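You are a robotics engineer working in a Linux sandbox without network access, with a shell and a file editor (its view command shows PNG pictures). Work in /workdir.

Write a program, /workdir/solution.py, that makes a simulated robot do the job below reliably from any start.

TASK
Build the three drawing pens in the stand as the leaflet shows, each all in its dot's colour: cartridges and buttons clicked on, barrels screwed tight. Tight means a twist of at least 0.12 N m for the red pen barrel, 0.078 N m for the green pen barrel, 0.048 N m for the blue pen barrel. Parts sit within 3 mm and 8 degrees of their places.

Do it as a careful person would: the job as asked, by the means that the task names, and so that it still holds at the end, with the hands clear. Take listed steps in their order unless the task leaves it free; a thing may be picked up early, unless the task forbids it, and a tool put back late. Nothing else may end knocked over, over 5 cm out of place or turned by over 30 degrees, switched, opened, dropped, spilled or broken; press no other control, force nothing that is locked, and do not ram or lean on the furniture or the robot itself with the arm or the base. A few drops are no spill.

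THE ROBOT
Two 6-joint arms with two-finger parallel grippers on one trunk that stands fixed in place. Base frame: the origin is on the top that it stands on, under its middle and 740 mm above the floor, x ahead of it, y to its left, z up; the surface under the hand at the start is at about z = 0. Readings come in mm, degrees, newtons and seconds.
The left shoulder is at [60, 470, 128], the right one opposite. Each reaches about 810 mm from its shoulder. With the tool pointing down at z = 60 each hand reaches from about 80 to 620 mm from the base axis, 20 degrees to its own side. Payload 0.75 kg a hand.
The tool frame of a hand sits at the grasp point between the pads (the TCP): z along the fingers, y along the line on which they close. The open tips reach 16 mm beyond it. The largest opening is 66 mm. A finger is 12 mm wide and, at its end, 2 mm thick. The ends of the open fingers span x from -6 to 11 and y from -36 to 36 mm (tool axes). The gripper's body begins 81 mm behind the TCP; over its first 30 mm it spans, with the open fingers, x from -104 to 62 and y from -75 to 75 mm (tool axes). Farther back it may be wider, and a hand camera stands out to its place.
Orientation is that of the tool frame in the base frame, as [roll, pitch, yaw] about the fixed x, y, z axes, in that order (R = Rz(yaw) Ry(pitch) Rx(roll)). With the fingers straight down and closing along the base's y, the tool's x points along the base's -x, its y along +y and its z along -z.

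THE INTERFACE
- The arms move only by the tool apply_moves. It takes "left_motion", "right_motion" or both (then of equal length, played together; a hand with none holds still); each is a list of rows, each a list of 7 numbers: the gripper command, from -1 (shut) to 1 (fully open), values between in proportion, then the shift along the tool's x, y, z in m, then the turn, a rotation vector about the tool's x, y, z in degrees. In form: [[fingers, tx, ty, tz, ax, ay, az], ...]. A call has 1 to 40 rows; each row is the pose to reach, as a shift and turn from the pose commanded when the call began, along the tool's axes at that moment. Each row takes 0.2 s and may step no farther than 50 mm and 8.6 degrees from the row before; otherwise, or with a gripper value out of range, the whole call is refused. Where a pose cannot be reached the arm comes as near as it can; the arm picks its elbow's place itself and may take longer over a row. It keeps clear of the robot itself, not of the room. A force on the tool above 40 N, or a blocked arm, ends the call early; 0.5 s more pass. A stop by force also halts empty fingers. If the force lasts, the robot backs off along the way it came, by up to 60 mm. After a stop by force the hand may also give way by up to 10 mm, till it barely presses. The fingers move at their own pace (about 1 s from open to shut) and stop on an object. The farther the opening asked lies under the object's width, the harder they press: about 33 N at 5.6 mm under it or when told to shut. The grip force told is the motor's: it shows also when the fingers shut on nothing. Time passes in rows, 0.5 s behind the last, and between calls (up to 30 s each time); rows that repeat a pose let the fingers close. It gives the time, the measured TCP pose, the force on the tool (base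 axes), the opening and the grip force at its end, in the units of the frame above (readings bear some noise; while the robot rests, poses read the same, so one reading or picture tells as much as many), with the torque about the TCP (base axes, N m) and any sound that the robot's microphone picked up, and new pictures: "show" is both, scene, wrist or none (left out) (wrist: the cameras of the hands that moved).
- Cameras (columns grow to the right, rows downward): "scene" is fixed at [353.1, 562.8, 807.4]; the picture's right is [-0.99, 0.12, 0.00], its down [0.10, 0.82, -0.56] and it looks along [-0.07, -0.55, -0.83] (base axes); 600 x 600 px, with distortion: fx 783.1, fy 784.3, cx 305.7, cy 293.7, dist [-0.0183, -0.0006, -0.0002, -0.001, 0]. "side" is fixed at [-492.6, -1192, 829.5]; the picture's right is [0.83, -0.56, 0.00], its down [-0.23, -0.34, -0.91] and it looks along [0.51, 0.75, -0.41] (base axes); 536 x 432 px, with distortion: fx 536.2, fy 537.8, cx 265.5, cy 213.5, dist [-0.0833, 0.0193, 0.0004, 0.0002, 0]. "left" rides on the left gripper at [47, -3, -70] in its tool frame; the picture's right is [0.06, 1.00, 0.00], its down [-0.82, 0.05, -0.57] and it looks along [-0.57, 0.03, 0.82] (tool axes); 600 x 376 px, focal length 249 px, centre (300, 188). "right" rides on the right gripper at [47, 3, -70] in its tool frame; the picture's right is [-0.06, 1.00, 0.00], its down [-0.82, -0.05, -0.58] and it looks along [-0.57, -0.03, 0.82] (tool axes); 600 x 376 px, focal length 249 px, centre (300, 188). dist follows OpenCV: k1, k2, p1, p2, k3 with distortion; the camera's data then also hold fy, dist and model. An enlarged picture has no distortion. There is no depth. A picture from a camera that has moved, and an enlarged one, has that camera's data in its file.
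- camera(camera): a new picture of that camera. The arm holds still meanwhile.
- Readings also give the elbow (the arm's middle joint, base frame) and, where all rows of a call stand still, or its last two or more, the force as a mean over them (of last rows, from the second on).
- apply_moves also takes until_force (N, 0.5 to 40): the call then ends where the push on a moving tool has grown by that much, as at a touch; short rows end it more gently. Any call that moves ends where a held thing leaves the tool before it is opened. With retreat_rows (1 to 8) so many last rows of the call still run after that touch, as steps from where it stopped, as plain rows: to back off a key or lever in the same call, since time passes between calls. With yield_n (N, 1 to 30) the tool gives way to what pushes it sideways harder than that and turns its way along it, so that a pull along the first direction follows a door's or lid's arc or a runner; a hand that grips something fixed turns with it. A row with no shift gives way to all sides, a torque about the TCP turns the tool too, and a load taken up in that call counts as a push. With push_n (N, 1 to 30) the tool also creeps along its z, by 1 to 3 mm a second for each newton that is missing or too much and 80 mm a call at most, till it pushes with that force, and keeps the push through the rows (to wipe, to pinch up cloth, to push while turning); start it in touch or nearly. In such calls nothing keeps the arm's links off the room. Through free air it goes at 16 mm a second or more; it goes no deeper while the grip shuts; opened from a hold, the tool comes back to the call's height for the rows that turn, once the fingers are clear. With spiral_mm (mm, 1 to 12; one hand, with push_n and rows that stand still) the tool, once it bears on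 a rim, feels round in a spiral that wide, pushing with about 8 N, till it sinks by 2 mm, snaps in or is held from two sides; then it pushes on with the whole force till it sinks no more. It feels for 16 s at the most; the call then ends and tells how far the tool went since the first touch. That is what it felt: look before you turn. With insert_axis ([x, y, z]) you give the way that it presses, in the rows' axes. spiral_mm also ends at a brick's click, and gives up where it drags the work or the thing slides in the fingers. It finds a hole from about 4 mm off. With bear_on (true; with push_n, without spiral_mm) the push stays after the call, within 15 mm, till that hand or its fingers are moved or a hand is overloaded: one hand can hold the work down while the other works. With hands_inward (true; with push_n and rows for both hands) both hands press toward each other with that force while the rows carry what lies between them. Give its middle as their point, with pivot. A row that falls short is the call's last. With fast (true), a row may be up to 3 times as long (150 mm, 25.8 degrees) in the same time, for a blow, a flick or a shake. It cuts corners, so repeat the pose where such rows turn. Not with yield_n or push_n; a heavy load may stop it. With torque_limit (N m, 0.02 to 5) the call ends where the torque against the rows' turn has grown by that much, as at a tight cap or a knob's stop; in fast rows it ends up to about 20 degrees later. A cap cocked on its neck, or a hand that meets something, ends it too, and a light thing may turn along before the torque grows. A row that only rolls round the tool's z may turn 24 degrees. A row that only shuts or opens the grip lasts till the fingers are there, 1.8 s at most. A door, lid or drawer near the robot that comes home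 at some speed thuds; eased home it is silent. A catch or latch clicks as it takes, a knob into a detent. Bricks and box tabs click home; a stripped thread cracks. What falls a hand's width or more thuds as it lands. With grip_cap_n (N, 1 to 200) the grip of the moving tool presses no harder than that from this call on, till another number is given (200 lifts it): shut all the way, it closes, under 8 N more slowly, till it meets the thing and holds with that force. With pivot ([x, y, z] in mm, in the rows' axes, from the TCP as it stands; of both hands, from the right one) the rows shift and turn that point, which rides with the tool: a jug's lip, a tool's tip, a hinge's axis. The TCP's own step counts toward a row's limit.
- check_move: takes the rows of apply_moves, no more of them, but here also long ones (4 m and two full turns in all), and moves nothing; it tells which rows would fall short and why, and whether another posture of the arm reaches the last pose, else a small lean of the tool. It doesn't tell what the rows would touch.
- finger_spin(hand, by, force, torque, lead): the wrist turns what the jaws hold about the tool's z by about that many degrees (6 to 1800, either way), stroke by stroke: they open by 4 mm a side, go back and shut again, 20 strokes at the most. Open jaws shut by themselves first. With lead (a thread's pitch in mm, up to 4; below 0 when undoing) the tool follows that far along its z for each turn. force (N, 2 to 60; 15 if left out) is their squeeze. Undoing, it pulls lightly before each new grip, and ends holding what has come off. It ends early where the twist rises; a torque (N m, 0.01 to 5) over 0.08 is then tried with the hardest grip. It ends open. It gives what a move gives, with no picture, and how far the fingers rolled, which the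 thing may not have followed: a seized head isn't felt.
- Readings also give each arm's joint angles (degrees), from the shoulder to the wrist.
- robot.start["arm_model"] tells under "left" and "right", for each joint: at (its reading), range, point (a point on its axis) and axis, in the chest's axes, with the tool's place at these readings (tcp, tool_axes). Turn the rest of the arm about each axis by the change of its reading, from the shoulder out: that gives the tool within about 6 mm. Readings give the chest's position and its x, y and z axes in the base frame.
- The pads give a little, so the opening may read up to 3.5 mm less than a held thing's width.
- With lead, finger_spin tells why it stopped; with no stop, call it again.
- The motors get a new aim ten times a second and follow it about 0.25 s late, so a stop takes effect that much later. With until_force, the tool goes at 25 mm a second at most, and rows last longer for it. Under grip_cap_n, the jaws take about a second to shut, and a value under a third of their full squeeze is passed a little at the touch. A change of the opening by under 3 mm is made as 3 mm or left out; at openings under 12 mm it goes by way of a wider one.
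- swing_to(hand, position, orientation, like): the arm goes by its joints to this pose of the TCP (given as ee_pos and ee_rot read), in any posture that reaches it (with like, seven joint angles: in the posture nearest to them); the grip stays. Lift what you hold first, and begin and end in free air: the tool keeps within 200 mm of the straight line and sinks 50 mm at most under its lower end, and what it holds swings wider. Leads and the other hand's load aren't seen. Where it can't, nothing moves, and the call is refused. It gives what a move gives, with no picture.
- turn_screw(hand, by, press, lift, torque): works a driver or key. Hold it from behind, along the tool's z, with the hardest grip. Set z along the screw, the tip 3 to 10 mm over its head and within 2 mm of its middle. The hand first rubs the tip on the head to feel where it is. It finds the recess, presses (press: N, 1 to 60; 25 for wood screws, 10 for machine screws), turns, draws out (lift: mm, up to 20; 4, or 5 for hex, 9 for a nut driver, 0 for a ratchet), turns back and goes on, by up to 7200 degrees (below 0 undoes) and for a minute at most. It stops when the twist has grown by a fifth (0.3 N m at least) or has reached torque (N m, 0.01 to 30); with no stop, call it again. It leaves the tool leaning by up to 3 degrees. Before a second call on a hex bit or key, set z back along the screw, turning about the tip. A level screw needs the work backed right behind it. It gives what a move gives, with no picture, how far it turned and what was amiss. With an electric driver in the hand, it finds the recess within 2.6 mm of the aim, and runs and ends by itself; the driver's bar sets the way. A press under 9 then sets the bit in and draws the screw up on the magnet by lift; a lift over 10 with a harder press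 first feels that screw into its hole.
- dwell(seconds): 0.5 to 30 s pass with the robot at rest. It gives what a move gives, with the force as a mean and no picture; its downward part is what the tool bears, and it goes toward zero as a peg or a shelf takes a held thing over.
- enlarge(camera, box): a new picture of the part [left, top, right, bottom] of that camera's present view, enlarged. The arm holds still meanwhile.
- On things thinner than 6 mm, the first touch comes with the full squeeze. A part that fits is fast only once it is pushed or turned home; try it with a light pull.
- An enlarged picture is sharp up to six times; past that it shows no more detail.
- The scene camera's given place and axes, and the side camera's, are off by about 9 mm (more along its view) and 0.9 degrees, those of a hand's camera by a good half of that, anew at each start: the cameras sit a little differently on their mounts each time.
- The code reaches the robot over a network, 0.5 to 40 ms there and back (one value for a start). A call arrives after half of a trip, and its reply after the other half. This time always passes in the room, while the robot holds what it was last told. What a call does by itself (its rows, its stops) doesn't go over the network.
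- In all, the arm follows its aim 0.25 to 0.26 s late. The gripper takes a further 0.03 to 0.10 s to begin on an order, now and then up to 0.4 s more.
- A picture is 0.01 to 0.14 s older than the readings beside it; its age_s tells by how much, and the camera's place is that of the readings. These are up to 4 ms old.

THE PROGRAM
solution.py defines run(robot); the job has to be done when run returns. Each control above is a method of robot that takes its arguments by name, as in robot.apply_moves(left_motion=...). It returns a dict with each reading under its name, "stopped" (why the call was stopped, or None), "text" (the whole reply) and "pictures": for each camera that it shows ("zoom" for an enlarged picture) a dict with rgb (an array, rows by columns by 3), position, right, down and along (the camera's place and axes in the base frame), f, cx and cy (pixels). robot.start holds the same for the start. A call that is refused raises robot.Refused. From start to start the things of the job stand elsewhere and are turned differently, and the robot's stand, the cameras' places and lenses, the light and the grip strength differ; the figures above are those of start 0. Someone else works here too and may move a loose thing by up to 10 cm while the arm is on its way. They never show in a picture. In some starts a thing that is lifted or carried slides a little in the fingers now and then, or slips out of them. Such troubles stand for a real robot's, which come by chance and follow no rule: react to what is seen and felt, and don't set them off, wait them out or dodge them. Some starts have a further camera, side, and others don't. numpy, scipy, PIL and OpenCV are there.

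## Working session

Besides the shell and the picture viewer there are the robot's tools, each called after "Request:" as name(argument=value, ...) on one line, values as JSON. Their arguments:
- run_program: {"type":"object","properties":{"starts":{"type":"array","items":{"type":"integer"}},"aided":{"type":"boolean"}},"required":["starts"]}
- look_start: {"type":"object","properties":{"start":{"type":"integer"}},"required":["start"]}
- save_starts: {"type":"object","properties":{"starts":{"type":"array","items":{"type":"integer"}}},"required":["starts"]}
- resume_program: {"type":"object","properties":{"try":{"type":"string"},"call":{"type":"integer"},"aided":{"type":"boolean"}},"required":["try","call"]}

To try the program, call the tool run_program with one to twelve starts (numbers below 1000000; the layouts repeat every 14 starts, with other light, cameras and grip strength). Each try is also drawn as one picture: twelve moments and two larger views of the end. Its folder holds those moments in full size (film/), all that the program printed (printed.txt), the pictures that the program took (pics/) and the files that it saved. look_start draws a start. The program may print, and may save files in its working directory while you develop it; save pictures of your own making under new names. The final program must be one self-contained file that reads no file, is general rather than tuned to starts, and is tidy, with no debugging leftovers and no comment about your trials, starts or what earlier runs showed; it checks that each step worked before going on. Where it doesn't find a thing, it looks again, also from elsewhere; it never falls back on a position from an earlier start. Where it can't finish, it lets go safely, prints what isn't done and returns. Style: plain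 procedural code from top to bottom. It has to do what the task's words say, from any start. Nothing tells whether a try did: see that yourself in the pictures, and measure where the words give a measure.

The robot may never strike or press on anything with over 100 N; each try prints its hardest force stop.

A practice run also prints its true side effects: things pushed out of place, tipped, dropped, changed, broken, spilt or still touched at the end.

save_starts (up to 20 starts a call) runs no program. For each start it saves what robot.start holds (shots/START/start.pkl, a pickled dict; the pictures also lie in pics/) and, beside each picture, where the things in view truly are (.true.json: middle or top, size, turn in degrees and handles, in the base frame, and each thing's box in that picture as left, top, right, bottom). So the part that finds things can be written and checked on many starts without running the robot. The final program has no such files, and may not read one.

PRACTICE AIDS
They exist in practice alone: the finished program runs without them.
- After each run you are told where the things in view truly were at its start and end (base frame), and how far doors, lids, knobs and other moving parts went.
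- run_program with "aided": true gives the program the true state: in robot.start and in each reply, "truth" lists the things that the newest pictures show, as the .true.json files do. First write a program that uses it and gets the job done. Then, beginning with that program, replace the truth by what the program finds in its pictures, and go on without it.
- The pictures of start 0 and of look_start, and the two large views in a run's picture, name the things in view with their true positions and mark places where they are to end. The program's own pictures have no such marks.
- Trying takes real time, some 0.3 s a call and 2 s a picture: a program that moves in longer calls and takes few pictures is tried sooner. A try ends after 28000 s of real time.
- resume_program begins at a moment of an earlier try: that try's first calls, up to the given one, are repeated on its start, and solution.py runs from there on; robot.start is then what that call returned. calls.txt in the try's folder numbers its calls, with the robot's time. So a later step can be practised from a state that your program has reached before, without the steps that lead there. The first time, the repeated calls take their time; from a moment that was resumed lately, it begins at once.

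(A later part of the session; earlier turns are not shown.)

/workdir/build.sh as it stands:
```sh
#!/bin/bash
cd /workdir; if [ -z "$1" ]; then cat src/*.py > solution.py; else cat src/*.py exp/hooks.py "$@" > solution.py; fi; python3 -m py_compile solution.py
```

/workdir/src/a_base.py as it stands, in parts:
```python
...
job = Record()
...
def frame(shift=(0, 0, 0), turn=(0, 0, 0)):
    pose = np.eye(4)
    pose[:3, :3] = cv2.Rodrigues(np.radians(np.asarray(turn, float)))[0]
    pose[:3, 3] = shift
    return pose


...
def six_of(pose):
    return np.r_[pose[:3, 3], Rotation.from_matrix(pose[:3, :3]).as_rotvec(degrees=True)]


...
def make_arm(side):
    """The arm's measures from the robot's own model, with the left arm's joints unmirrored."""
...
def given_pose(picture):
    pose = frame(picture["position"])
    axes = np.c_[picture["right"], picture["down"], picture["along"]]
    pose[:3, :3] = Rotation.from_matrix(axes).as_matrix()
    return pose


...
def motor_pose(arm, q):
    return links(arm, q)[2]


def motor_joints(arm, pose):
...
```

```bash
cd /workdir && cat src/a_base.py
```

```text
"""Builds three drawing pens in their stand: nib units, cartridges, barrels, end buttons.

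Lengths are in mm and angles in degrees. Poses are 4 x 4 matrices in the stand's frame, whose origin
lies on the table under the stand's middle, with the row of sockets along y. A part's own z runs
from its lower end to its upper end as it is built in.
"""
import itertools
from types import SimpleNamespace as Record

import cv2
import numpy as np
from numpy.linalg import inv, norm
from scipy.optimize import least_squares
from scipy.spatial.transform import Rotation

COLOURS = ("red", "green", "blue")

# The stand and the board that it is set into.
STAND_TOP, RACK_TOP, BOARD_TOP = 48.0, 38.0, 12.0
ROWS, SOCKET_X, DOT_X = (60.0, 0.0, -60.0), 8.0, -18.0
RACK_HOLE_FLOOR = 16.0
BOARD_BACK = 155.0
FIXTURES = (  # middle x, middle y, half depth, half width, top
    (0, 0, 40, 95, STAND_TOP),
    (50, 225, 15, 75, RACK_TOP), (-50, 225, 15, 75, RACK_TOP), (50, -225, 15, 75, RACK_TOP),
    *((x, y, 12, 12, 20.0) for x in (-35, 35) for y in (-90, 90)),
    *((-50, y, 4, 4, 16.0) for y in (-170, -225, -280)),
    (0, 0, BOARD_BACK, 340, BOARD_TOP),
    (0, 0, 2000, 2000, 0.0))

# The arms.
JOINT_LOW = np.array([-100, -60, 21, -150, 13, -166])
JOINT_HIGH = np.array([100, 66, 165, 150, 121, 166])
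PARK = np.array([0.0, -15, 95, 0, 95, 0])
FULL_OPENING = 66.0
FINGER_TIP = np.array([5.0, 0.0, 16.0])

job = Record()


class Setback(Exception):
    """A step did not work out; it may be tried again."""


# ---------------------------------------------------------------- poses

def frame(shift=(0, 0, 0), turn=(0, 0, 0)):
    pose = np.eye(4)
    pose[:3, :3] = cv2.Rodrigues(np.radians(np.asarray(turn, float)))[0]
    pose[:3, 3] = shift
    return pose


def nudge(six):
    return frame(six[:3], six[3:])


def six_of(pose):
    return np.r_[pose[:3, 3], Rotation.from_matrix(pose[:3, :3]).as_rotvec(degrees=True)]


def spin(angle):
    return frame(turn=(0, 0, angle))


def pitch(angle):
    return frame(turn=(0, angle, 0))


def raised(pose, height):
    return frame((0, 0, height)) @ pose


def carry(pose, points):
    return np.asarray(points, float) @ pose[:3, :3].T + pose[:3, 3]


def unit(vectors):
    return vectors / (norm(vectors, axis=-1, keepdims=True) + 1e-12)


def angle_between(a, b):
    return np.degrees(np.arccos(np.clip(unit(a) @ unit(b), -1, 1)))


def bearing(vector):
    return np.degrees(np.arctan2(vector[1], vector[0]))


# ---------------------------------------------------------------- kinematics

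def make_arm(side):
    """The arm's measures from the robot's own model, with the left arm's joints unmirrored."""
    start = job.robot.start
    model = start["arm_model"][side]
    points = np.array(model["point"])
    upper = points[3] - points[1]
    forward = np.cross(model["axis"][1], (0, 0, 1))
    mirror = np.sign(model["axis"][0][2])
    arm = Record(side=side, shoulder=points[1] + start["chest position"], upper=norm(upper),
                 fore=norm(points[5] - points[3]), hand=norm(model["tcp"] - points[5]),
                 bend=np.degrees(np.arctan2(upper @ forward, upper[2])) - model["at"][1],
                 sign=np.array([mirror, 1, 1, mirror, 1, mirror]),
                 errors=np.zeros(18), base=np.eye(4), sightings=[], tips=None,
                 grip=FULL_OPENING, held=None)
    read_arm(arm, start)
    arm.aim = arm.q.copy()
    arm.given_mount = inv(motor_pose(arm, arm.q)) @ given_pose(start["pictures"][side])
    arm.mount = arm.given_mount
    return arm


def given_pose(picture):
    pose = frame(picture["position"])
    axes = np.c_[picture["right"], picture["down"], picture["along"]]
    pose[:3, :3] = Rotation.from_matrix(axes).as_matrix()
    return pose


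def links(arm, q):
    """Elbow, wrist and tool pose in the robot's base frame."""
    swing = frame(arm.shoulder, (0, 0, q[0]))
    lean, slope = np.radians(q[1] + arm.bend), np.radians(q[1] + q[2])
    elbow = arm.upper * np.array([np.sin(lean), 0, np.cos(lean)])
    wrist = elbow + arm.fore * np.array([np.sin(slope), 0, np.cos(slope)])
    tool = swing @ frame(wrist, (0, q[1] + q[2], 0)) @ spin(q[3]) @ pitch(q[4])
    return carry(swing, elbow), carry(swing, wrist), tool @ frame((0, 0, arm.hand), (0, 0, q[5]))


def motor_pose(arm, q):
    return links(arm, q)[2]


def motor_joints(arm, pose):
    wrist = pose[:3, 3] - arm.hand * pose[:3, 2] - arm.shoulder
    span = norm(wrist)
    cosine = (span ** 2 - arm.upper ** 2 - arm.fore ** 2) / (2 * arm.upper * arm.fore)
    fold = np.arccos(np.clip(cosine, -1, 1))
    lean = np.arctan2(norm(wrist[:2]), wrist[2]) - np.arctan2(arm.fore * np.sin(fold),
                                                              arm.upper + arm.fore * np.cos(fold))
    q = [bearing(wrist), np.degrees(lean) - arm.bend, np.degrees(fold) + arm.bend]
    rest = (spin(q[0]) @ pitch(q[1] + q[2]))[:3, :3].T @ pose[:3, :3]
    return np.array(q + [bearing(rest[:2, 2]), np.degrees(np.arccos(np.clip(rest[2, 2], -1, 1))),
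                         bearing((-rest[2, 0], rest[2, 1]))])


def tool_pose(arm, q=None):
    """Where the tool truly is at these joint readings."""
    return arm.base @ motor_pose(arm, (arm.q if q is None else q) + arm.errors[:6])


def joints_for(arm, pose, margin=0.0):
    """The joint readings that truly bring the tool to the pose, or None if it is out of reach."""
    q = motor_joints(arm, inv(arm.base) @ pose) - arm.errors[:6]
    return q if np.all((q > JOINT_LOW + margin) & (q < JOINT_HIGH - margin)) else None


def read_arm(arm, reply):
    pose = frame(reply[arm.side + "_ee_pos"])
    pose[:3, :3] = Rotation.from_euler("xyz", reply[arm.side + "_ee_rot"], degrees=True).as_matrix()
    q = np.delete(reply[arm.side + "_joint angles"], 2) * arm.sign
    finer = motor_joints(arm, pose)
    arm.q = finer if np.abs(finer - q).max() < 1.0 else q
    arm.opening = reply[arm.side + "_opening"]
    arm.force = np.array(reply[arm.side + "_force"])


def other_arm(arm):
    return job.arms[1] if arm is job.arms[0] else job.arms[0]


# ---------------------------------------------------------------- clearance

def hand_balls():
    """Balls (x, y, z, radius) that cover one shut finger, and those that cover the rest of the hand."""
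    finger = [(x, 1, 14.5, 1.5) for x in (-4.5, -1.5, 1.5, 4.5)]
    for z, radius in ((11.5, 2), (8, 2.5), (3, 3), (-3, 3.8), (-11, 5), (-20, 6.5), (-32, 8.5), (-46, 11)):
        edge = 6 + 0.36 * (16 - z) - radius
        finger += [(x, radius, z, radius) for x in np.linspace(-edge, edge, 4)]
    finger += [(x, 12, -63, 12) for x in (-11, 11)]
    body = [(x, y, -87, 13) for x in (-26, -7, 13) for y in np.linspace(-63, 63, 9)]
    body += [(35, 0, -85, 8), (50, 0, -82, 12), (-50, 0, -117, 16), (-14, 0, -115, 34)]
    body += [(x, y, z, 20) for x, z in ((-88, -104), (-76, -116)) for y in (-10, 10)]
    body += [(0, 0, z, 40) for z in (-145, -175, -205)]
    return np.array(finger, float), np.array(body, float)


FINGER_BALLS, BODY_BALLS = hand_balls()


def arm_balls(arm, q, opening, load=None):
    """Balls over the fingers, the hand, the forearm and the load (a part and its pose in the tool)."""
    elbow, wrist, tool = links(arm, q + arm.errors[:6])
    finger = FINGER_BALLS + (0, opening / 2, 0, 0)
    balls = [finger, finger * (1, -1, 1, 1), BODY_BALLS]
    if load is not None:
        shape, in_tool = load[0].shape, load[1]
        heights = np.linspace(shape.low + 3, shape.high - 3, 8)
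        balls.append(np.c_[carry(in_tool, np.outer(heights, (0, 0, 1))), np.full(8, shape.radius)])
    balls = np.vstack(balls)
    forearm = carry(arm.base, np.linspace(elbow, wrist, 7)[:-1])
    return np.vstack([np.c_[carry(arm.base @ tool, balls[:, :3]), balls[:, 3]], np.c_[forearm, np.full(6, 36)]])


def obstacles(without=()):
    """Boxes round the fixtures, the leaflet behind the board and every part that is not held."""
    boxes = [(frame((x, y, top - 100)), (dx, dy, 100)) for x, y, dx, dy, top in FIXTURES]
    boxes.append((frame((BOARD_BACK + 6, 0, 0), (0, 17, 0)) @ frame((50, 0, 145)), (50, 260, 145)))
    for part in job.parts.values():
        if part.pose is not None and not any(part is other for other in without):
            shape = part.shape
            boxes.append((part.pose @ frame((0, 0, (shape.low + shape.high) / 2)),
                          (shape.radius, shape.radius, (shape.high - shape.low) / 2)))
    return np.array([inv(pose) for pose, _ in boxes]), np.array([half for _, half in boxes], float)


def gaps(balls, boxes):
    """Each ball's distance from the nearest box."""
    into, half = boxes
    local = balls[:, :3] @ into[:, :3, :3].transpose(0, 2, 1) + into[:, None, :3, 3]
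    outside = np.maximum(np.abs(local) - half[:, None], 0)
    return np.sqrt((outside ** 2).sum(2).min(0)) - balls[:, 3]


def gap_between(balls, others):
    balls, others = balls[::2], others[::2]
    apart = norm(balls[:, None, :3] - others[None, :, :3], axis=2)
    return (apart - balls[:, 3:] - others[:, 3]).min()


def floor_at(point):
    return max(top for x, y, dx, dy, top in FIXTURES if abs(point[0] - x) <= dx and abs(point[1] - y) <= dy)


# ---------------------------------------------------------------- motion

def slack(q):
    """How far each joint's aim has to lead before friction lets the joint follow."""
    return np.array([0.08, np.clip(0.58 + 0.01 * q[1], 0.5, 1.1), 0.5, 0.2, 0.3, 0.2])


def send(arm, aims, rest=0, **options):
    """Plays joint aims as rows of the tool, and keeps track of the aim that was last given."""
    aims = list(aims) + [aims[-1]] * rest
    reply = None
    for first in range(0, len(aims), 40):
        chunk = aims[first:first + 40]
        origin = inv(motor_pose(arm, arm.aim))
        steps = [six_of(origin @ motor_pose(arm, aim)) for aim in chunk]
        fingers = 2 * arm.grip / FULL_OPENING - 1
        rows = [[fingers, *(step[:3] / 1000).tolist(), *step[3:].tolist()] for step in steps]
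        reply = job.robot.apply_moves(**{arm.side + "_motion": rows}, **options)
        read_arm(arm, reply)
        arm.aim = arm.q.copy() if reply["stopped"] else chunk[-1].copy()
        if reply["stopped"]:
            break
    return reply


def in_steps(arm, start, goal, stride, turn=7.0):
    """Joint values from start to goal, so close that the tool steps no farther than stride."""
    samples = [motor_pose(arm, q) for q in np.linspace(start, goal, 7)]
    steps = np.array([six_of(inv(a) @ b) for a, b in zip(samples, samples[1:])])
    count = 6 * max(norm(steps[:, :3], axis=1).max() / stride, norm(steps[:, 3:], axis=1).max() / turn,
                    np.abs(goal - start).max() / 60)
    return list(np.linspace(start, goal, int(count) + 2)[1:])


def follow(arm, path, stride=35.0, rest=0, touching=False, **options):
    """Takes the joints through the path, each aim leading by the joint's slack."""
    aims, here, aim = [], arm.q, arm.aim
    for q in path:
        lead = np.where(np.abs(q - here) > 0.04, np.sign(q - here) * slack(q), aim - here)
        taken_up = here + lead
        if norm(six_of(inv(motor_pose(arm, aim)) @ motor_pose(arm, taken_up))[:3]) > 45 - stride:
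            aims += in_steps(arm, aim, taken_up, 35)
        aims += in_steps(arm, taken_up, q + lead, stride, 6.0)
        here, aim = q, q + lead
    reply = send(arm, aims, rest, **options)
    if not touching:
        arm.aim = arm.q + np.clip(arm.aim - arm.q, -1.2 * slack(arm.q) - 0.1, 1.2 * slack(arm.q) + 0.1)
    if arm.held is not None and arm.opening < arm.held[0].shape.radius:
        raise Setback(f"the {arm.held[0].name} left the fingers")
    if reply["stopped"] and not touching:
        raise Setback(f"the {arm.side} arm was stopped: {reply['stopped']}")
    return reply


def line_to(arm, goal, start=None, spacing=12.0):
    """Joint values along a straight line of the tool, or None where it is out of reach."""
    start = tool_pose(arm) if start is None else start
    whole = six_of(inv(start) @ goal)
    count = int(max(norm(whole[:3]) / spacing, norm(whole[3:]) / 5)) + 1
    path = [joints_for(arm, start @ nudge(whole * (i + 1) / count), -3.0) for i in range(count)]
    return None if any(q is None for q in path) else path


def slide(arm, goal, stride=12.0, **options):
    path = line_to(arm, goal)
    if path is None:
        raise Setback(f"the {arm.side} arm cannot follow a straight line there")
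    return follow(arm, path, stride, **options)


def settle(arm, goal, point=(0, 0, 10), within=0.6, height=1.0, tries=7):
    """Corrects the tool's pose until a point that rides with it is where the goal puts it."""
    for _ in range(tries):
        now = tool_pose(arm)
        miss = carry(goal, point) - carry(now, point)
        if norm(miss[:2]) < within and abs(miss[2]) < height and norm(six_of(inv(now) @ goal)[3:]) < 1.0:
            return True
        slide(arm, goal)
    return False


def travel(arm, goal, margin=20.0):
    """Goes to joint values through free air, in an arch that is as high as the things below need."""
    boxes = obstacles()
    other = other_arm(arm)
    fellow = arm_balls(other, other.q, other.opening, other.held)
    opening = max(arm.grip, arm.opening)

    def room(q):
        balls = arm_balls(arm, q, opening, arm.held)
        return min(gaps(balls, boxes).min(), gap_between(balls, fellow) - 15)

    start = arm.q
    shares = np.linspace(0, 1, int(np.abs((goal - start) * (3, 3, 3, 1, 1, 0.6)).max() / 6) + 3)
    needed = np.minimum(margin, np.minimum(room(start) + 150 * shares, room(goal) + 150 * (1 - shares)) - 3)
    best = None
    for arch, turn_first in itertools.product((0, 5, 10, 16, 24, 34), (0, 1, -1)):
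        ahead = np.outer(turn_first * shares * (1 - shares), (0, 0, 0, 1, 1, 1))
        path = start + (shares[:, None] + ahead) * (goal - start)
        path[:, 1] -= arch * np.sin(np.pi * shares) ** 0.6
        spare = min(room(q) - least for q, least in zip(path[1:-1], needed[1:-1]))
        if best is None or spare > best[0]:
            best = spare, path
        if spare >= 0:
            break
    if best[0] < -margin / 2:
        raise Setback(f"the {arm.side} arm has no free way")
    follow(arm, list(best[1][1:]), 30.0)
    if np.abs(arm.q - goal).max() > 1.5:
        follow(arm, [goal])
    if np.abs(arm.q - goal).max() > 4:
        raise Setback(f"the {arm.side} arm fell short")


def set_grip(arm, opening):
    arm.grip = opening
    return send(arm, [arm.aim], rest=1)


def park(arm):
    if np.abs(arm.q - PARK).max() > 5:
        travel(arm, PARK)
```

```bash
cd /workdir && cat src/b_calib.py; cat exp/hooks.py; cat exp/e1.py
```

```text
# ---------------------------------------------------------------- pictures

def make_view(picture, pose):
    return Record(rgb=picture["rgb"], f=picture["f"], centre=np.array([picture["cx"], picture["cy"]]),
                  size=np.array(picture["rgb"].shape[1::-1]), pose=pose, tints={})


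def project(view, points, pose=None):
    pose = view.pose if pose is None else pose
    local = (np.asarray(points, float) - pose[:3, 3]) @ pose[:3, :3]
    return view.centre + view.f * local[..., :2] / np.maximum(local[..., 2:], 5.0)


def on_level(view, pixels, height):
    """Where the rays through the pixels meet a level plane."""
    flat = (np.asarray(pixels, float) - view.centre) / view.f
    rays = np.concatenate([flat, np.ones_like(flat[..., :1])], -1) @ view.pose[:3, :3].T
    return view.pose[:3, 3] + rays * (height - view.pose[2, 3]) / np.minimum(rays[..., 2:], -0.02)


def in_picture(view, pixels, border=3):
    return np.all((pixels > border) & (pixels < view.size - border), axis=-1)


def sample(image, pixels):
    pixels = np.asarray(pixels, np.float32) - 0.5
    return cv2.remap(image, pixels[..., 0], pixels[..., 1], cv2.INTER_LINEAR, borderMode=cv2.BORDER_REPLICATE)


def tint(view, colour):
    """How strongly each pixel shows the colour, whatever the shade: 0 for grey and wood, near 1 for a part."""
    if colour not in view.tints:
        r, g, b = cv2.split(cv2.GaussianBlur(view.rgb.astype(np.float32), (0, 0), 0.7))
        lead = {"red": 0.8 * (r - 1.9 * np.maximum(g, b)), "green": 1.1 * (g - np.maximum(r, b)),
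                "blue": 1.3 * (b - np.maximum(r, g))}[colour]
        view.tints[colour] = np.clip(2.4 * lead / (r + g + b + 25), 0, 1)
    return view.tints[colour]


def blobs(view, colour, least=14):
    """The pixels of each patch of the colour."""
    count, labels, stats, _ = cv2.connectedComponentsWithStats((tint(view, colour) > 0.27).astype(np.uint8))
    return [np.argwhere(labels == i)[:, ::-1] + 0.5 for i in range(1, count) if stats[i, 4] >= least]


def steps_across(image, pixels, normals, width):
    """The steepest rise of the image along each normal: how far off it is, and the values either side."""
    offsets = np.arange(-width - 1.5, width + 1.51, 0.25)
    lines = pixels[:, None] + offsets[:, None] * normals[:, None]
    aside = normals[:, None, ::-1] * (1, -1)
    profile = sum(sample(image, lines + k * aside) for k in (-1, 0, 1)) / 3
    rise = profile[:, 8:] - profile[:, :-8]
    peak = np.clip(rise.argmax(1), 2, rise.shape[1] - 3)
    rows = np.arange(len(peak))
    before, top, after = rise[rows, peak - 2], rise[rows, peak], rise[rows, peak + 2]
    found = offsets[peak + 4] + 0.5 * np.clip((before - after) / (2 * (before - 2 * top + after) - 1e-6), -1, 1)
    low, high = profile[rows, peak - 2], profile[rows, peak + 10]
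    return found, low, np.where((top >= before) & (top >= after), high, low)


def snap(arm):
    """A picture of the hand's camera at rest."""
    reply = send(arm, [arm.aim], show="wrist")
    return make_view(reply["pictures"][arm.side], tool_pose(arm) @ arm.mount)


def zoom(camera, view, points, border=8.0):
    """An enlarged picture round the points, from the camera that took the view."""
    pixels = project(view, points)
    shape = view.size / view.size[0]
    pad = border * view.f / norm(np.mean(points, axis=0) - view.pose[:3, 3])
    width = np.clip(((np.ptp(pixels, axis=0) + 2 * pad) / shape).max(), view.size[0] / 6, view.size[0] * 0.9)
    corner = np.clip((pixels.min(0) + pixels.max(0) - width * shape) / 2, 0, view.size - width * shape)
    box = [int(value) for value in (*corner, *(corner + width * shape))]
    return make_view(job.robot.enlarge(camera=camera, box=box)["pictures"]["zoom"], view.pose)


# ---------------------------------------------------------------- the stand as a gauge

def stand_edges():
    """Points on the edges of the stand's top, dots and sockets, each with its way toward the white."""
    edges = []
    for y in ROWS:
        for angle in range(0, 360, 15):
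            out = spin(angle)[:3, 0]
            edges.append((np.array([DOT_X, y, STAND_TOP]) + 7.95 * out, out))
        for angle, aside in itertools.product(range(30, 390, 60), (-2.5, 0, 2.5)):
            edges.append((carry(frame((SOCKET_X, y, STAND_TOP), (0, 0, angle)), (7.75, aside, 0)), spin(angle)[:3, 0]))
    for side in (1, -1):
        edges += [((40 * side, y, STAND_TOP), (-side, 0, 0)) for y in range(-90, 91, 5)]
        edges += [((x, 95 * side, STAND_TOP), (0, -side, 0)) for x in range(-35, 36, 5)]
    return np.array(edges, float).transpose(1, 0, 2)


STAND_POINTS, STAND_WAYS = stand_edges()
DOTS = np.array([(DOT_X, y, STAND_TOP) for y in ROWS])


def fit_stand(view, guess, spread, widths):
    """The camera's pose from the stand's edges: the pose, its information matrix, and how many edges agree."""
    white = (view.rgb.min(2).astype(np.float32) / 255) ** 2.2
    along = np.cross(STAND_WAYS, (0, 0, 1))
    change = np.zeros(6)
    for width in widths:
        pose = guess @ nudge(change)
        pixels = project(view, STAND_POINTS, pose)
        normals = unit(project(view, STAND_POINTS + 0.1 * along, pose) - pixels)[:, ::-1] * (1, -1)
        normals *= np.sign(((project(view, STAND_POINTS + 0.1 * STAND_WAYS, pose) - pixels) * normals).sum(1))[:, None]
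        found, low, high = steps_across(white, pixels, normals, width)
        seen = in_picture(view, pixels) & (high - low > 0.16 * (high + low) + 0.004)
        if seen.sum() < 25:
            return guess, None, 0
        targets = (pixels + found[:, None] * normals)[seen]

        def misses(six):
            return ((project(view, STAND_POINTS[seen], guess @ nudge(six)) - targets) * normals[seen]).sum(1)

        change, information = robust_fit(misses, change, spread, max(0.35, width / 6))
    return guess @ nudge(change), information, int((np.abs(misses(change)) < 0.5).sum())


def robust_fit(misses, start, spread, scale):
    """Gauss-Newton that discounts outliers and holds the values near zero within their spread."""
    values = np.array(start, float)
    slopes = np.array([(misses(values + 0.01 * step) - misses(values)) / 0.01 for step in np.eye(len(values))]).T
    for _ in range(8):
        miss = misses(values)
        weights = 1 / (1 + (miss / scale) ** 2) ** 1.5 / (2 * scale) ** 2
        information = slopes.T @ (slopes * weights[:, None])
        values -= np.linalg.solve(information + np.diag(1 / spread ** 2),
                                  slopes.T @ (weights * miss) + values / spread ** 2)
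    return values, information


def dot_rows(view):
    """Rows of three patches, one of each colour, that are spaced and sized like the stand's dots."""
    patches = []
    for colour in COLOURS:
        spots = [on_level(view, blob, STAND_TOP) for blob in blobs(view, colour)]
        patches.append([(colour, spot.mean(0)) for spot in spots
                        if np.all(np.abs(spot[:, :2].std(0) - 4) < 2)])
    for trio in itertools.product(*patches):
        for a, b, c in itertools.permutations(trio):
            if abs(norm(a[1] - c[1]) - 120) < 22 and norm(b[1] - (a[1] + c[1]) / 2) < 7:
                yield (a[0], b[0], c[0]), np.array([a[1], b[1], c[1]])


def sight_stand(view, zoomed=1.0):
    """The camera's pose in the stand's frame from a picture whose own pose may be far off."""
    best = Record(count=0)
    for order, dots in dot_rows(view):
        stand = frame(dots[1], (0, 0, bearing(dots[0] - dots[2]) - 90)) @ frame(-DOTS[1])
        guess, pixels = inv(stand) @ view.pose, project(view, dots)
        spread = np.array([15, 15, 15, 3, 3, 3.0])
        guess = guess @ nudge(least_squares(
            lambda six: np.r_[(project(view, DOTS, guess @ nudge(six)) - pixels).ravel(), six / spread], np.zeros(6)).x)
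        pose, information, count = fit_stand(view, guess, spread, np.array([8, 5, 3, 2, 2]) * zoomed)
        if count > best.count:
            best = Record(count=count, pose=pose, information=information, order=order, stand=stand)
    return best if best.count >= 120 else None


def add_sighting(arm, pose, information):
    """Takes a measured pose of the hand's camera into the arm's calibration."""
    doubt = inv(information + np.eye(6) * 1e-3) + np.diag(np.array([0.25, 0.25, 0.25, 0.07, 0.07, 0.07]) ** 2)
    arm.sightings.append((arm.q.copy(), inv(pose), np.linalg.cholesky(inv(doubt)).T))
    calibrate(arm)


def apply_errors(arm, errors):
    """Errors are the six joint offsets, the shift and turn of the arm's foot, and those of its camera."""
    arm.errors = errors
    arm.base = inv(job.stand) @ frame(arm.shoulder) @ nudge(errors[6:12]) @ frame(-arm.shoulder)
    arm.mount = arm.given_mount @ nudge(errors[12:])


def calibrate(arm):
    spread = np.array([1, 1, 1, 2.5, 2.5, 2.5, 14, 14, 4, 0.6, 0.6, 1.5, 6, 6, 6, 0.5, 0.5, 0.5])

    def misses(errors):
        apply_errors(arm, errors)
        parts = [weight @ six_of(seen @ tool_pose(arm, q) @ arm.mount) for q, seen, weight in arm.sightings]
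        if arm.tips is not None:
            view, pixels, points = arm.tips
            parts.append((project(view, points, arm.mount) - pixels).ravel() / 0.4)
        return np.concatenate(parts + [errors / spread])

    apply_errors(arm, least_squares(misses, arm.errors, loss="soft_l1", f_scale=2.0, x_scale=spread, max_nfev=8).x)


def find_finger_tips(arm, views):
    """The open fingers are what stays dark in all of the hand's pictures; their tips place the camera."""
    bright = np.max([view.rgb.mean(2) for view in views], axis=0).astype(np.float32)
    bright = cv2.resize(bright, None, fx=4, fy=4, interpolation=cv2.INTER_CUBIC)
    points = np.array([FINGER_TIP + (0, side * (arm.opening / 2 + 1), 0) for side in (-1, 1)])
    pixels = []
    for expected in project(views[0], points, arm.mount):
        left, top = (4 * (expected - 28)).astype(int)
        window = bright[top:top + 224, left:left + 224]
        dark = window < (np.percentile(window, 8) + np.median(window[:40])) / 2
        labels = cv2.connectedComponents(dark.astype(np.uint8))[1]
        if not dark[-1].any():
            return
        finger = np.argwhere(labels == np.bincount(labels[-1][dark[-1]]).argmax())[:, ::-1]
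        end = finger[finger[:, 1] < finger[:, 1].min() + 8]
        pixels.append(((end[:, 0].min() + end[:, 0].max() + 1) / 2 + left, end[:, 1].mean() - 4 + top))
    arm.tips = views[0], np.array(pixels) / 4, points
    calibrate(arm)


def gauge(arm):
    """A picture of the hand's camera, placed by the stand where enough of that shows."""
    view = snap(arm)
    spread = np.array([1.5, 1.5, 1.5, 0.4, 0.4, 0.4])
    pose, information, count = fit_stand(view, view.pose, spread, (4, 2.5, 2))
    if count >= 70:
        add_sighting(arm, pose, information)
        view.pose = pose
    return view


# ---------------------------------------------------------------- places to look from

def viewpoints(arm, point, distance, margin=25.0):
    """Joint values from which the hand's camera sees the point past the fingers, with the way that it looks."""
    ray = arm.mount[:3, :3] @ unit(np.array([0, -0.36, 1]))
    ahead = frame(-arm.mount[:3, 3] - distance * ray)
    out = bearing(point - carry(arm.base, arm.shoulder))
    boxes = obstacles()
    found = []
    for swing, tilt, roll in itertools.product((0, -35, 35, -70, 70), (-20, 0, 15, 30, 45, 60), range(-150, 151, 30)):
        pose = frame(point, (0, 0, out + swing)) @ pitch(180 - tilt) @ spin(roll) @ ahead
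        q = joints_for(arm, pose, 4.0)
        if q is not None and abs(q[3]) < 100 and gaps(arm_balls(arm, q, arm.grip), boxes).min() > margin:
            found.append((q, pose[:3, :3] @ ray))
    return found


def effort(arm, q):
    return np.abs((q - arm.q) * (2, 2, 2, 1, 1, 1)).max() / 100


def find_stand():
    """Finds the stand in the fixed cameras, or else with the hands from high above the table."""
    def cameras():
        for name in set(job.robot.start["pictures"]) & {"scene"}:
            rows, columns = job.robot.start["pictures"][name]["rgb"].shape[:2]
            picture = job.robot.enlarge(camera=name, box=[2, 2, columns - 2, rows - 2])["pictures"]["zoom"]
            yield make_view(picture, given_pose(picture))
        for swing, arm in itertools.product((45, 25, 65), job.arms):
            follow(arm, [np.array([swing * arm.sign[0], -20, 85, 0, 105, 0])])
            yield snap(arm)
            follow(arm, [PARK])

    for view in cameras():
        sighting = sight_stand(view)
        if sighting is not None:
            job.stand, job.order = sighting.stand, sighting.order
            for arm in job.arms:
                apply_errors(arm, np.zeros(18))
            return
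    raise Setback("the stand is not to be seen")


def learn_arm(arm):
    """Looks at the stand from very different postures to learn where the hand truly is."""
    views, visited = [], []
    for distance in (300, 230, 190, 230, 170, 260, 170, 200, 200, 200, 200):
        if len(arm.sightings) >= 7:
            break
        options = [q for q, way in viewpoints(arm, np.array([0, 0, STAND_TOP]), distance, 45.0)
                   if way[2] < -0.6 and tool_pose(arm, q)[2, 3] > 125]
        if not options:
            continue
        goal = max(options, key=lambda q: min([norm((q - seen) * (2, 1, 1, 1, 1, 0.45)) for seen in visited],
                                              default=0) - 12 * effort(arm, q))
        visited.append(goal)
        travel(arm, goal, 45.0)
        view = snap(arm)
        views.append(view)
        sighting = sight_stand(view)
        if sighting is not None:
            view.pose = sighting.pose
            add_sighting(arm, sighting.pose, sighting.information)
    if len(arm.sightings) < 4:
        raise Setback(f"the {arm.side} hand's camera does not make out the stand")
    find_finger_tips(arm, views)




# ======== development hooks
import pickle as _pk, time as _tm, traceback as _tb
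np.set_printoptions(precision=2,suppress=True,linewidth=200)
class _Rec:
    def __init__(s,robot): s._r=robot; s.start=robot.start; s.Refused=robot.Refused; s.n=0; s.last=robot.start; s.t=0; s.log=[]
    def __getattr__(s,name):
        def f(**k):
            r=getattr(s._r,name)(**k); s.n+=1; s.t=r.get('time_s',s.t)
            if 'truth' in r: s.truth=r['truth']
            extra=[l for l in r['text'].split('\n') if not l.startswith(('left_','right_','chest','time_s','left joints','right joints')) and name!='enlarge']
            if extra or r['stopped']: print('   [%d t%.0f %s]'%(s.n,s.t,name),r['stopped'],extra)
            s.log.append((name,{a:b for a,b in k.items()},{a:b for a,b in r.items() if a not in('pictures','text')}))
            return r
        return f
def dbg(*a): print('[%d t%.0f]'%(job.robot.n,job.robot.t),*a,flush=True)
def run(robot):
    job.robot=_Rec(robot); job.parts={}; job.stand=np.eye(4)
    job.arms=[make_arm(s) for s in ('left','right')]
    for arm in job.arms[::-1]: follow(arm,[np.r_[arm.q[0],PARK[1:]],PARK])
    find_stand(); dbg(six_of(job.stand),job.order)
    out={}
    for arm in job.arms:
        learn_arm(arm); dbg(arm.side,len(arm.sightings),arm.errors)
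        if arm.tips: dbg('tips',arm.tips[1].ravel(),(project(arm.tips[0],arm.tips[2],arm.mount)-arm.tips[1]).ravel())
        out[arm.side]=dict(arm.__dict__); out[arm.side]['sightings']=list(arm.sightings)
        rng=np.random.default_rng(1)
        for i in range(5):
            y=ROWS[i%3]; th=rng.choice([-35,40,45]); az=bearing(np.array([8,y,0])-carry(arm.base,arm.shoulder))+rng.choice([-25,25])
            T=frame((8,y,125),(0,0,az+(180 if th>0 else 0)))@pitch(180+th)
            q=joints_for(arm,T,2)
            if q is None: continue
            travel(arm,q); errs=[]
            for k in range(6):
                errs.append(carry(T,(0,0,10))-carry(tool_pose(arm),(0,0,10))); slide(arm,T)
            pred=tool_pose(arm)@arm.mount; n=len(arm.sightings); v=gauge(arm)
            P=carry(inv(pred),[8,y,100]); dbg(th,q.round(),len(arm.sightings)-n,'pred err',carry(v.pose,P)-[8,y,100],six_of(inv(pred)@v.pose)[3:],'xy',norm(np.array(errs)[:,:2],axis=1),'z',np.array(errs)[:,2])
        dbg(arm.errors); out[arm.side+'2']=dict(arm.__dict__)
        park(arm)
    _pk.dump((out,job.stand,job.robot.log),open('log.pkl','wb'))
```

```bash
cd /workdir && cat > t9.py <<'EOF'
import pickle, numpy as np, types
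np.set_printoptions(precision=3,suppress=True,linewidth=200)
exec(open('src/a_base.py').read())
for s in (0,1,5,8):
    st=pickle.load(open(f'shots/{s}/start.pkl','rb'))
    job.robot=types.SimpleNamespace(start=st)
    for side in ('left','right'):
        arm=make_arm(side)
        pose = frame(st[side + "_ee_pos"]); pose[:3, :3] = Rotation.from_euler("xyz", st[side + "_ee_rot"], degrees=True).as_matrix()
        q=np.delete(st[side + "_joint angles"], 2) * arm.sign
        print(s,side,arm.shoulder,arm.upper,arm.fore,arm.hand,arm.bend,'dq',motor_joints(arm,pose)-q,'dp',six_of(inv(pose)@motor_pose(arm,q)), six_of(inv(pose)@given_pose(st['pictures'][side])))
print(st['arm_model'])
EOF
python3 t9.py
```

```text
0 left [ 59.9 470.  127.8] 305.92623293859583 300.03894747182403 199.71514714713055 11.223380613238339 dq [-0.029  0.009  0.015 -0.011 -0.061 -0.063] dp [ 0.076  0.267 -0.113 -0.03   0.024  0.03 ] [ 46.844  -2.029 -70.825 -28.001 -26.403  83.638]
0 right [  59.9 -470.   127.8] 305.8805158881487 300.0070999159853 199.72929179266623 11.211026156015336 dq [ 0.015  0.134 -0.287 -0.02   0.139 -0.027] dp [ 0.056 -0.26   0.233  0.004  0.024  0.036] [ 49.316   2.977 -70.036 -26.797 -28.498  90.191]
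1 left [ 60.2 469.9 128. ] 305.84139680559923 300.0964678232651 199.72052974093572 11.216133323741216 dq [ 0.014 -0.059  0.065  0.023  0.01   0.029] dp [-0.348 -0.2    0.011  0.024 -0.013 -0.012] [ 47.484  -3.755 -70.157 -28.024 -26.51   83.58 ]
1 right [  60.2 -470.1  128. ] 305.88721777805625 300.01909939202204 199.81846761498295 11.2172756193075 dq [ 0.012  0.036  0.02  -0.003  0.044  0.121] dp [-0.179 -0.063 -0.314 -0.003 -0.1   -0.108] [ 46.267   2.815 -69.966 -26.853 -28.554  90.188]
5 left [ 60.  469.9 128. ] 305.8479360728138 300.0159495760184 199.71887742524493 11.224415259160162 dq [ 0.063  0.     0.028 -0.061 -0.023 -0.026] dp [ 0.031 -0.114 -0.144 -0.059 -0.01   0.072] [ 46.247  -2.604 -67.165 -28.125 -26.571  83.668]
5 right [  60.  -470.1  128. ] 305.87425520955503 299.9196892503058 199.7170248126083 11.238711532940385 dq [ 0.036 -0.011 -0.012  0.    -0.077  0.136] dp [ 0.299 -0.214  0.126 -0.     0.1   -0.1  ] [ 47.356   0.981 -69.927 -26.87  -28.56   90.195]
8 left [ 60.1 470.2 128.1] 305.9324108361192 300.03818090369765 199.7111414017756 11.22234506062603 dq [-0.122  0.063 -0.036  0.032 -0.019 -0.112] dp [ 0.298  0.432 -0.073  0.032 -0.004 -0.   ] [ 47.245  -1.896 -70.513 -28.022 -26.408  83.655]
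8 right [  60.1 -469.8  128.1] 305.86130843897206 300.01909939202204 199.72145603314632 11.230101294036023 dq [ 0.007 -0.029  0.025 -0.003 -0.096  0.016] dp [ 0.197 -0.032  0.041 -0.003  0.1   -0.008] [ 48.679   2.861 -70.132 -26.842 -28.44   90.239]
{'left': {'at': [6.42, -20.65, 0.0, 93.89, 0.01, 107.39, 6.48], 'range': [[-175.0, 175.0], [-104.0, 70.0], [0.0, 0.0], [2.0, 178.0], [-175.0, 175.0], [-105.0, 126.0], [-175.0, 175.0]], 'point': [[60.0, 470.0, -48.0], [60.0, 470.0, 0.0], [60.0, 470.0, 0.0], [10.2, 475.6, 301.8], [200.5, 454.2, 359.5], [295.7, 443.5, 388.3], [294.5, 443.6, 283.6]], 'axis': [[0.0, 0.0, -1.0], [0.1118, 0.9937, 0.0], [0.0, 0.0, 0.0], [0.1118, 0.9937, 0.0], [-0.9515, 0.107, -0.2885], [0.1118, 0.9937, -0.0002], [0.0109, -0.001, 0.9999]], 'slides': [False, False, False, False, False, False, False], 'tcp': [293.6, 443.7, 188.6], 'tool_axes': [[-0.9999, -0.0018, 0.0101], [-0.0018, 1.0, 0.001], [-0.0101, 0.001, -0.9999]]}, 'right': {'at': [-0.07, -3.81, 0.0, 99.18, -0.11, 85.47, -0.23], 'range': [[-175.0, 175.0], [-104.0, 70.0], [0.0, 0.0], [2.0, 178.0], [-175.0, 175.0], [-105.0, 126.0], [-175.0, 175.0]], 'point': [[60.0, -470.0, -48.0], [60.0, -470.0, 0.0], [60.0, -470.0, 0.0], [99.5, -470.0, 303.3], [298.6, -470.3, 284.6], [398.2, -470.4, 275.2], [396.6, -470.6, 170.5]], 'axis': [[0.0, 0.0, 1.0], [0.0012, 1.0, 0.0], [0.0, 0.0, 0.0], [0.0012, 1.0, 0.0], [0.9956, -0.0012, -0.0936], [0.001, 1.0, -0.0018], [-0.0146, -0.0018, -0.9999]], 'slides': [False, False, False, False, False, False, False], 'tcp': [395.3, -470.8, 75.5], 'tool_axes': [[-0.9999, -0.0022, 0.0138], [-0.0023, 1.0, -0.0018], [-0.0138, -0.0018, -0.9999]]}}
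```

```bash
cd /workdir && ./build.sh exp/e1.py
```

```text
(no output)
```

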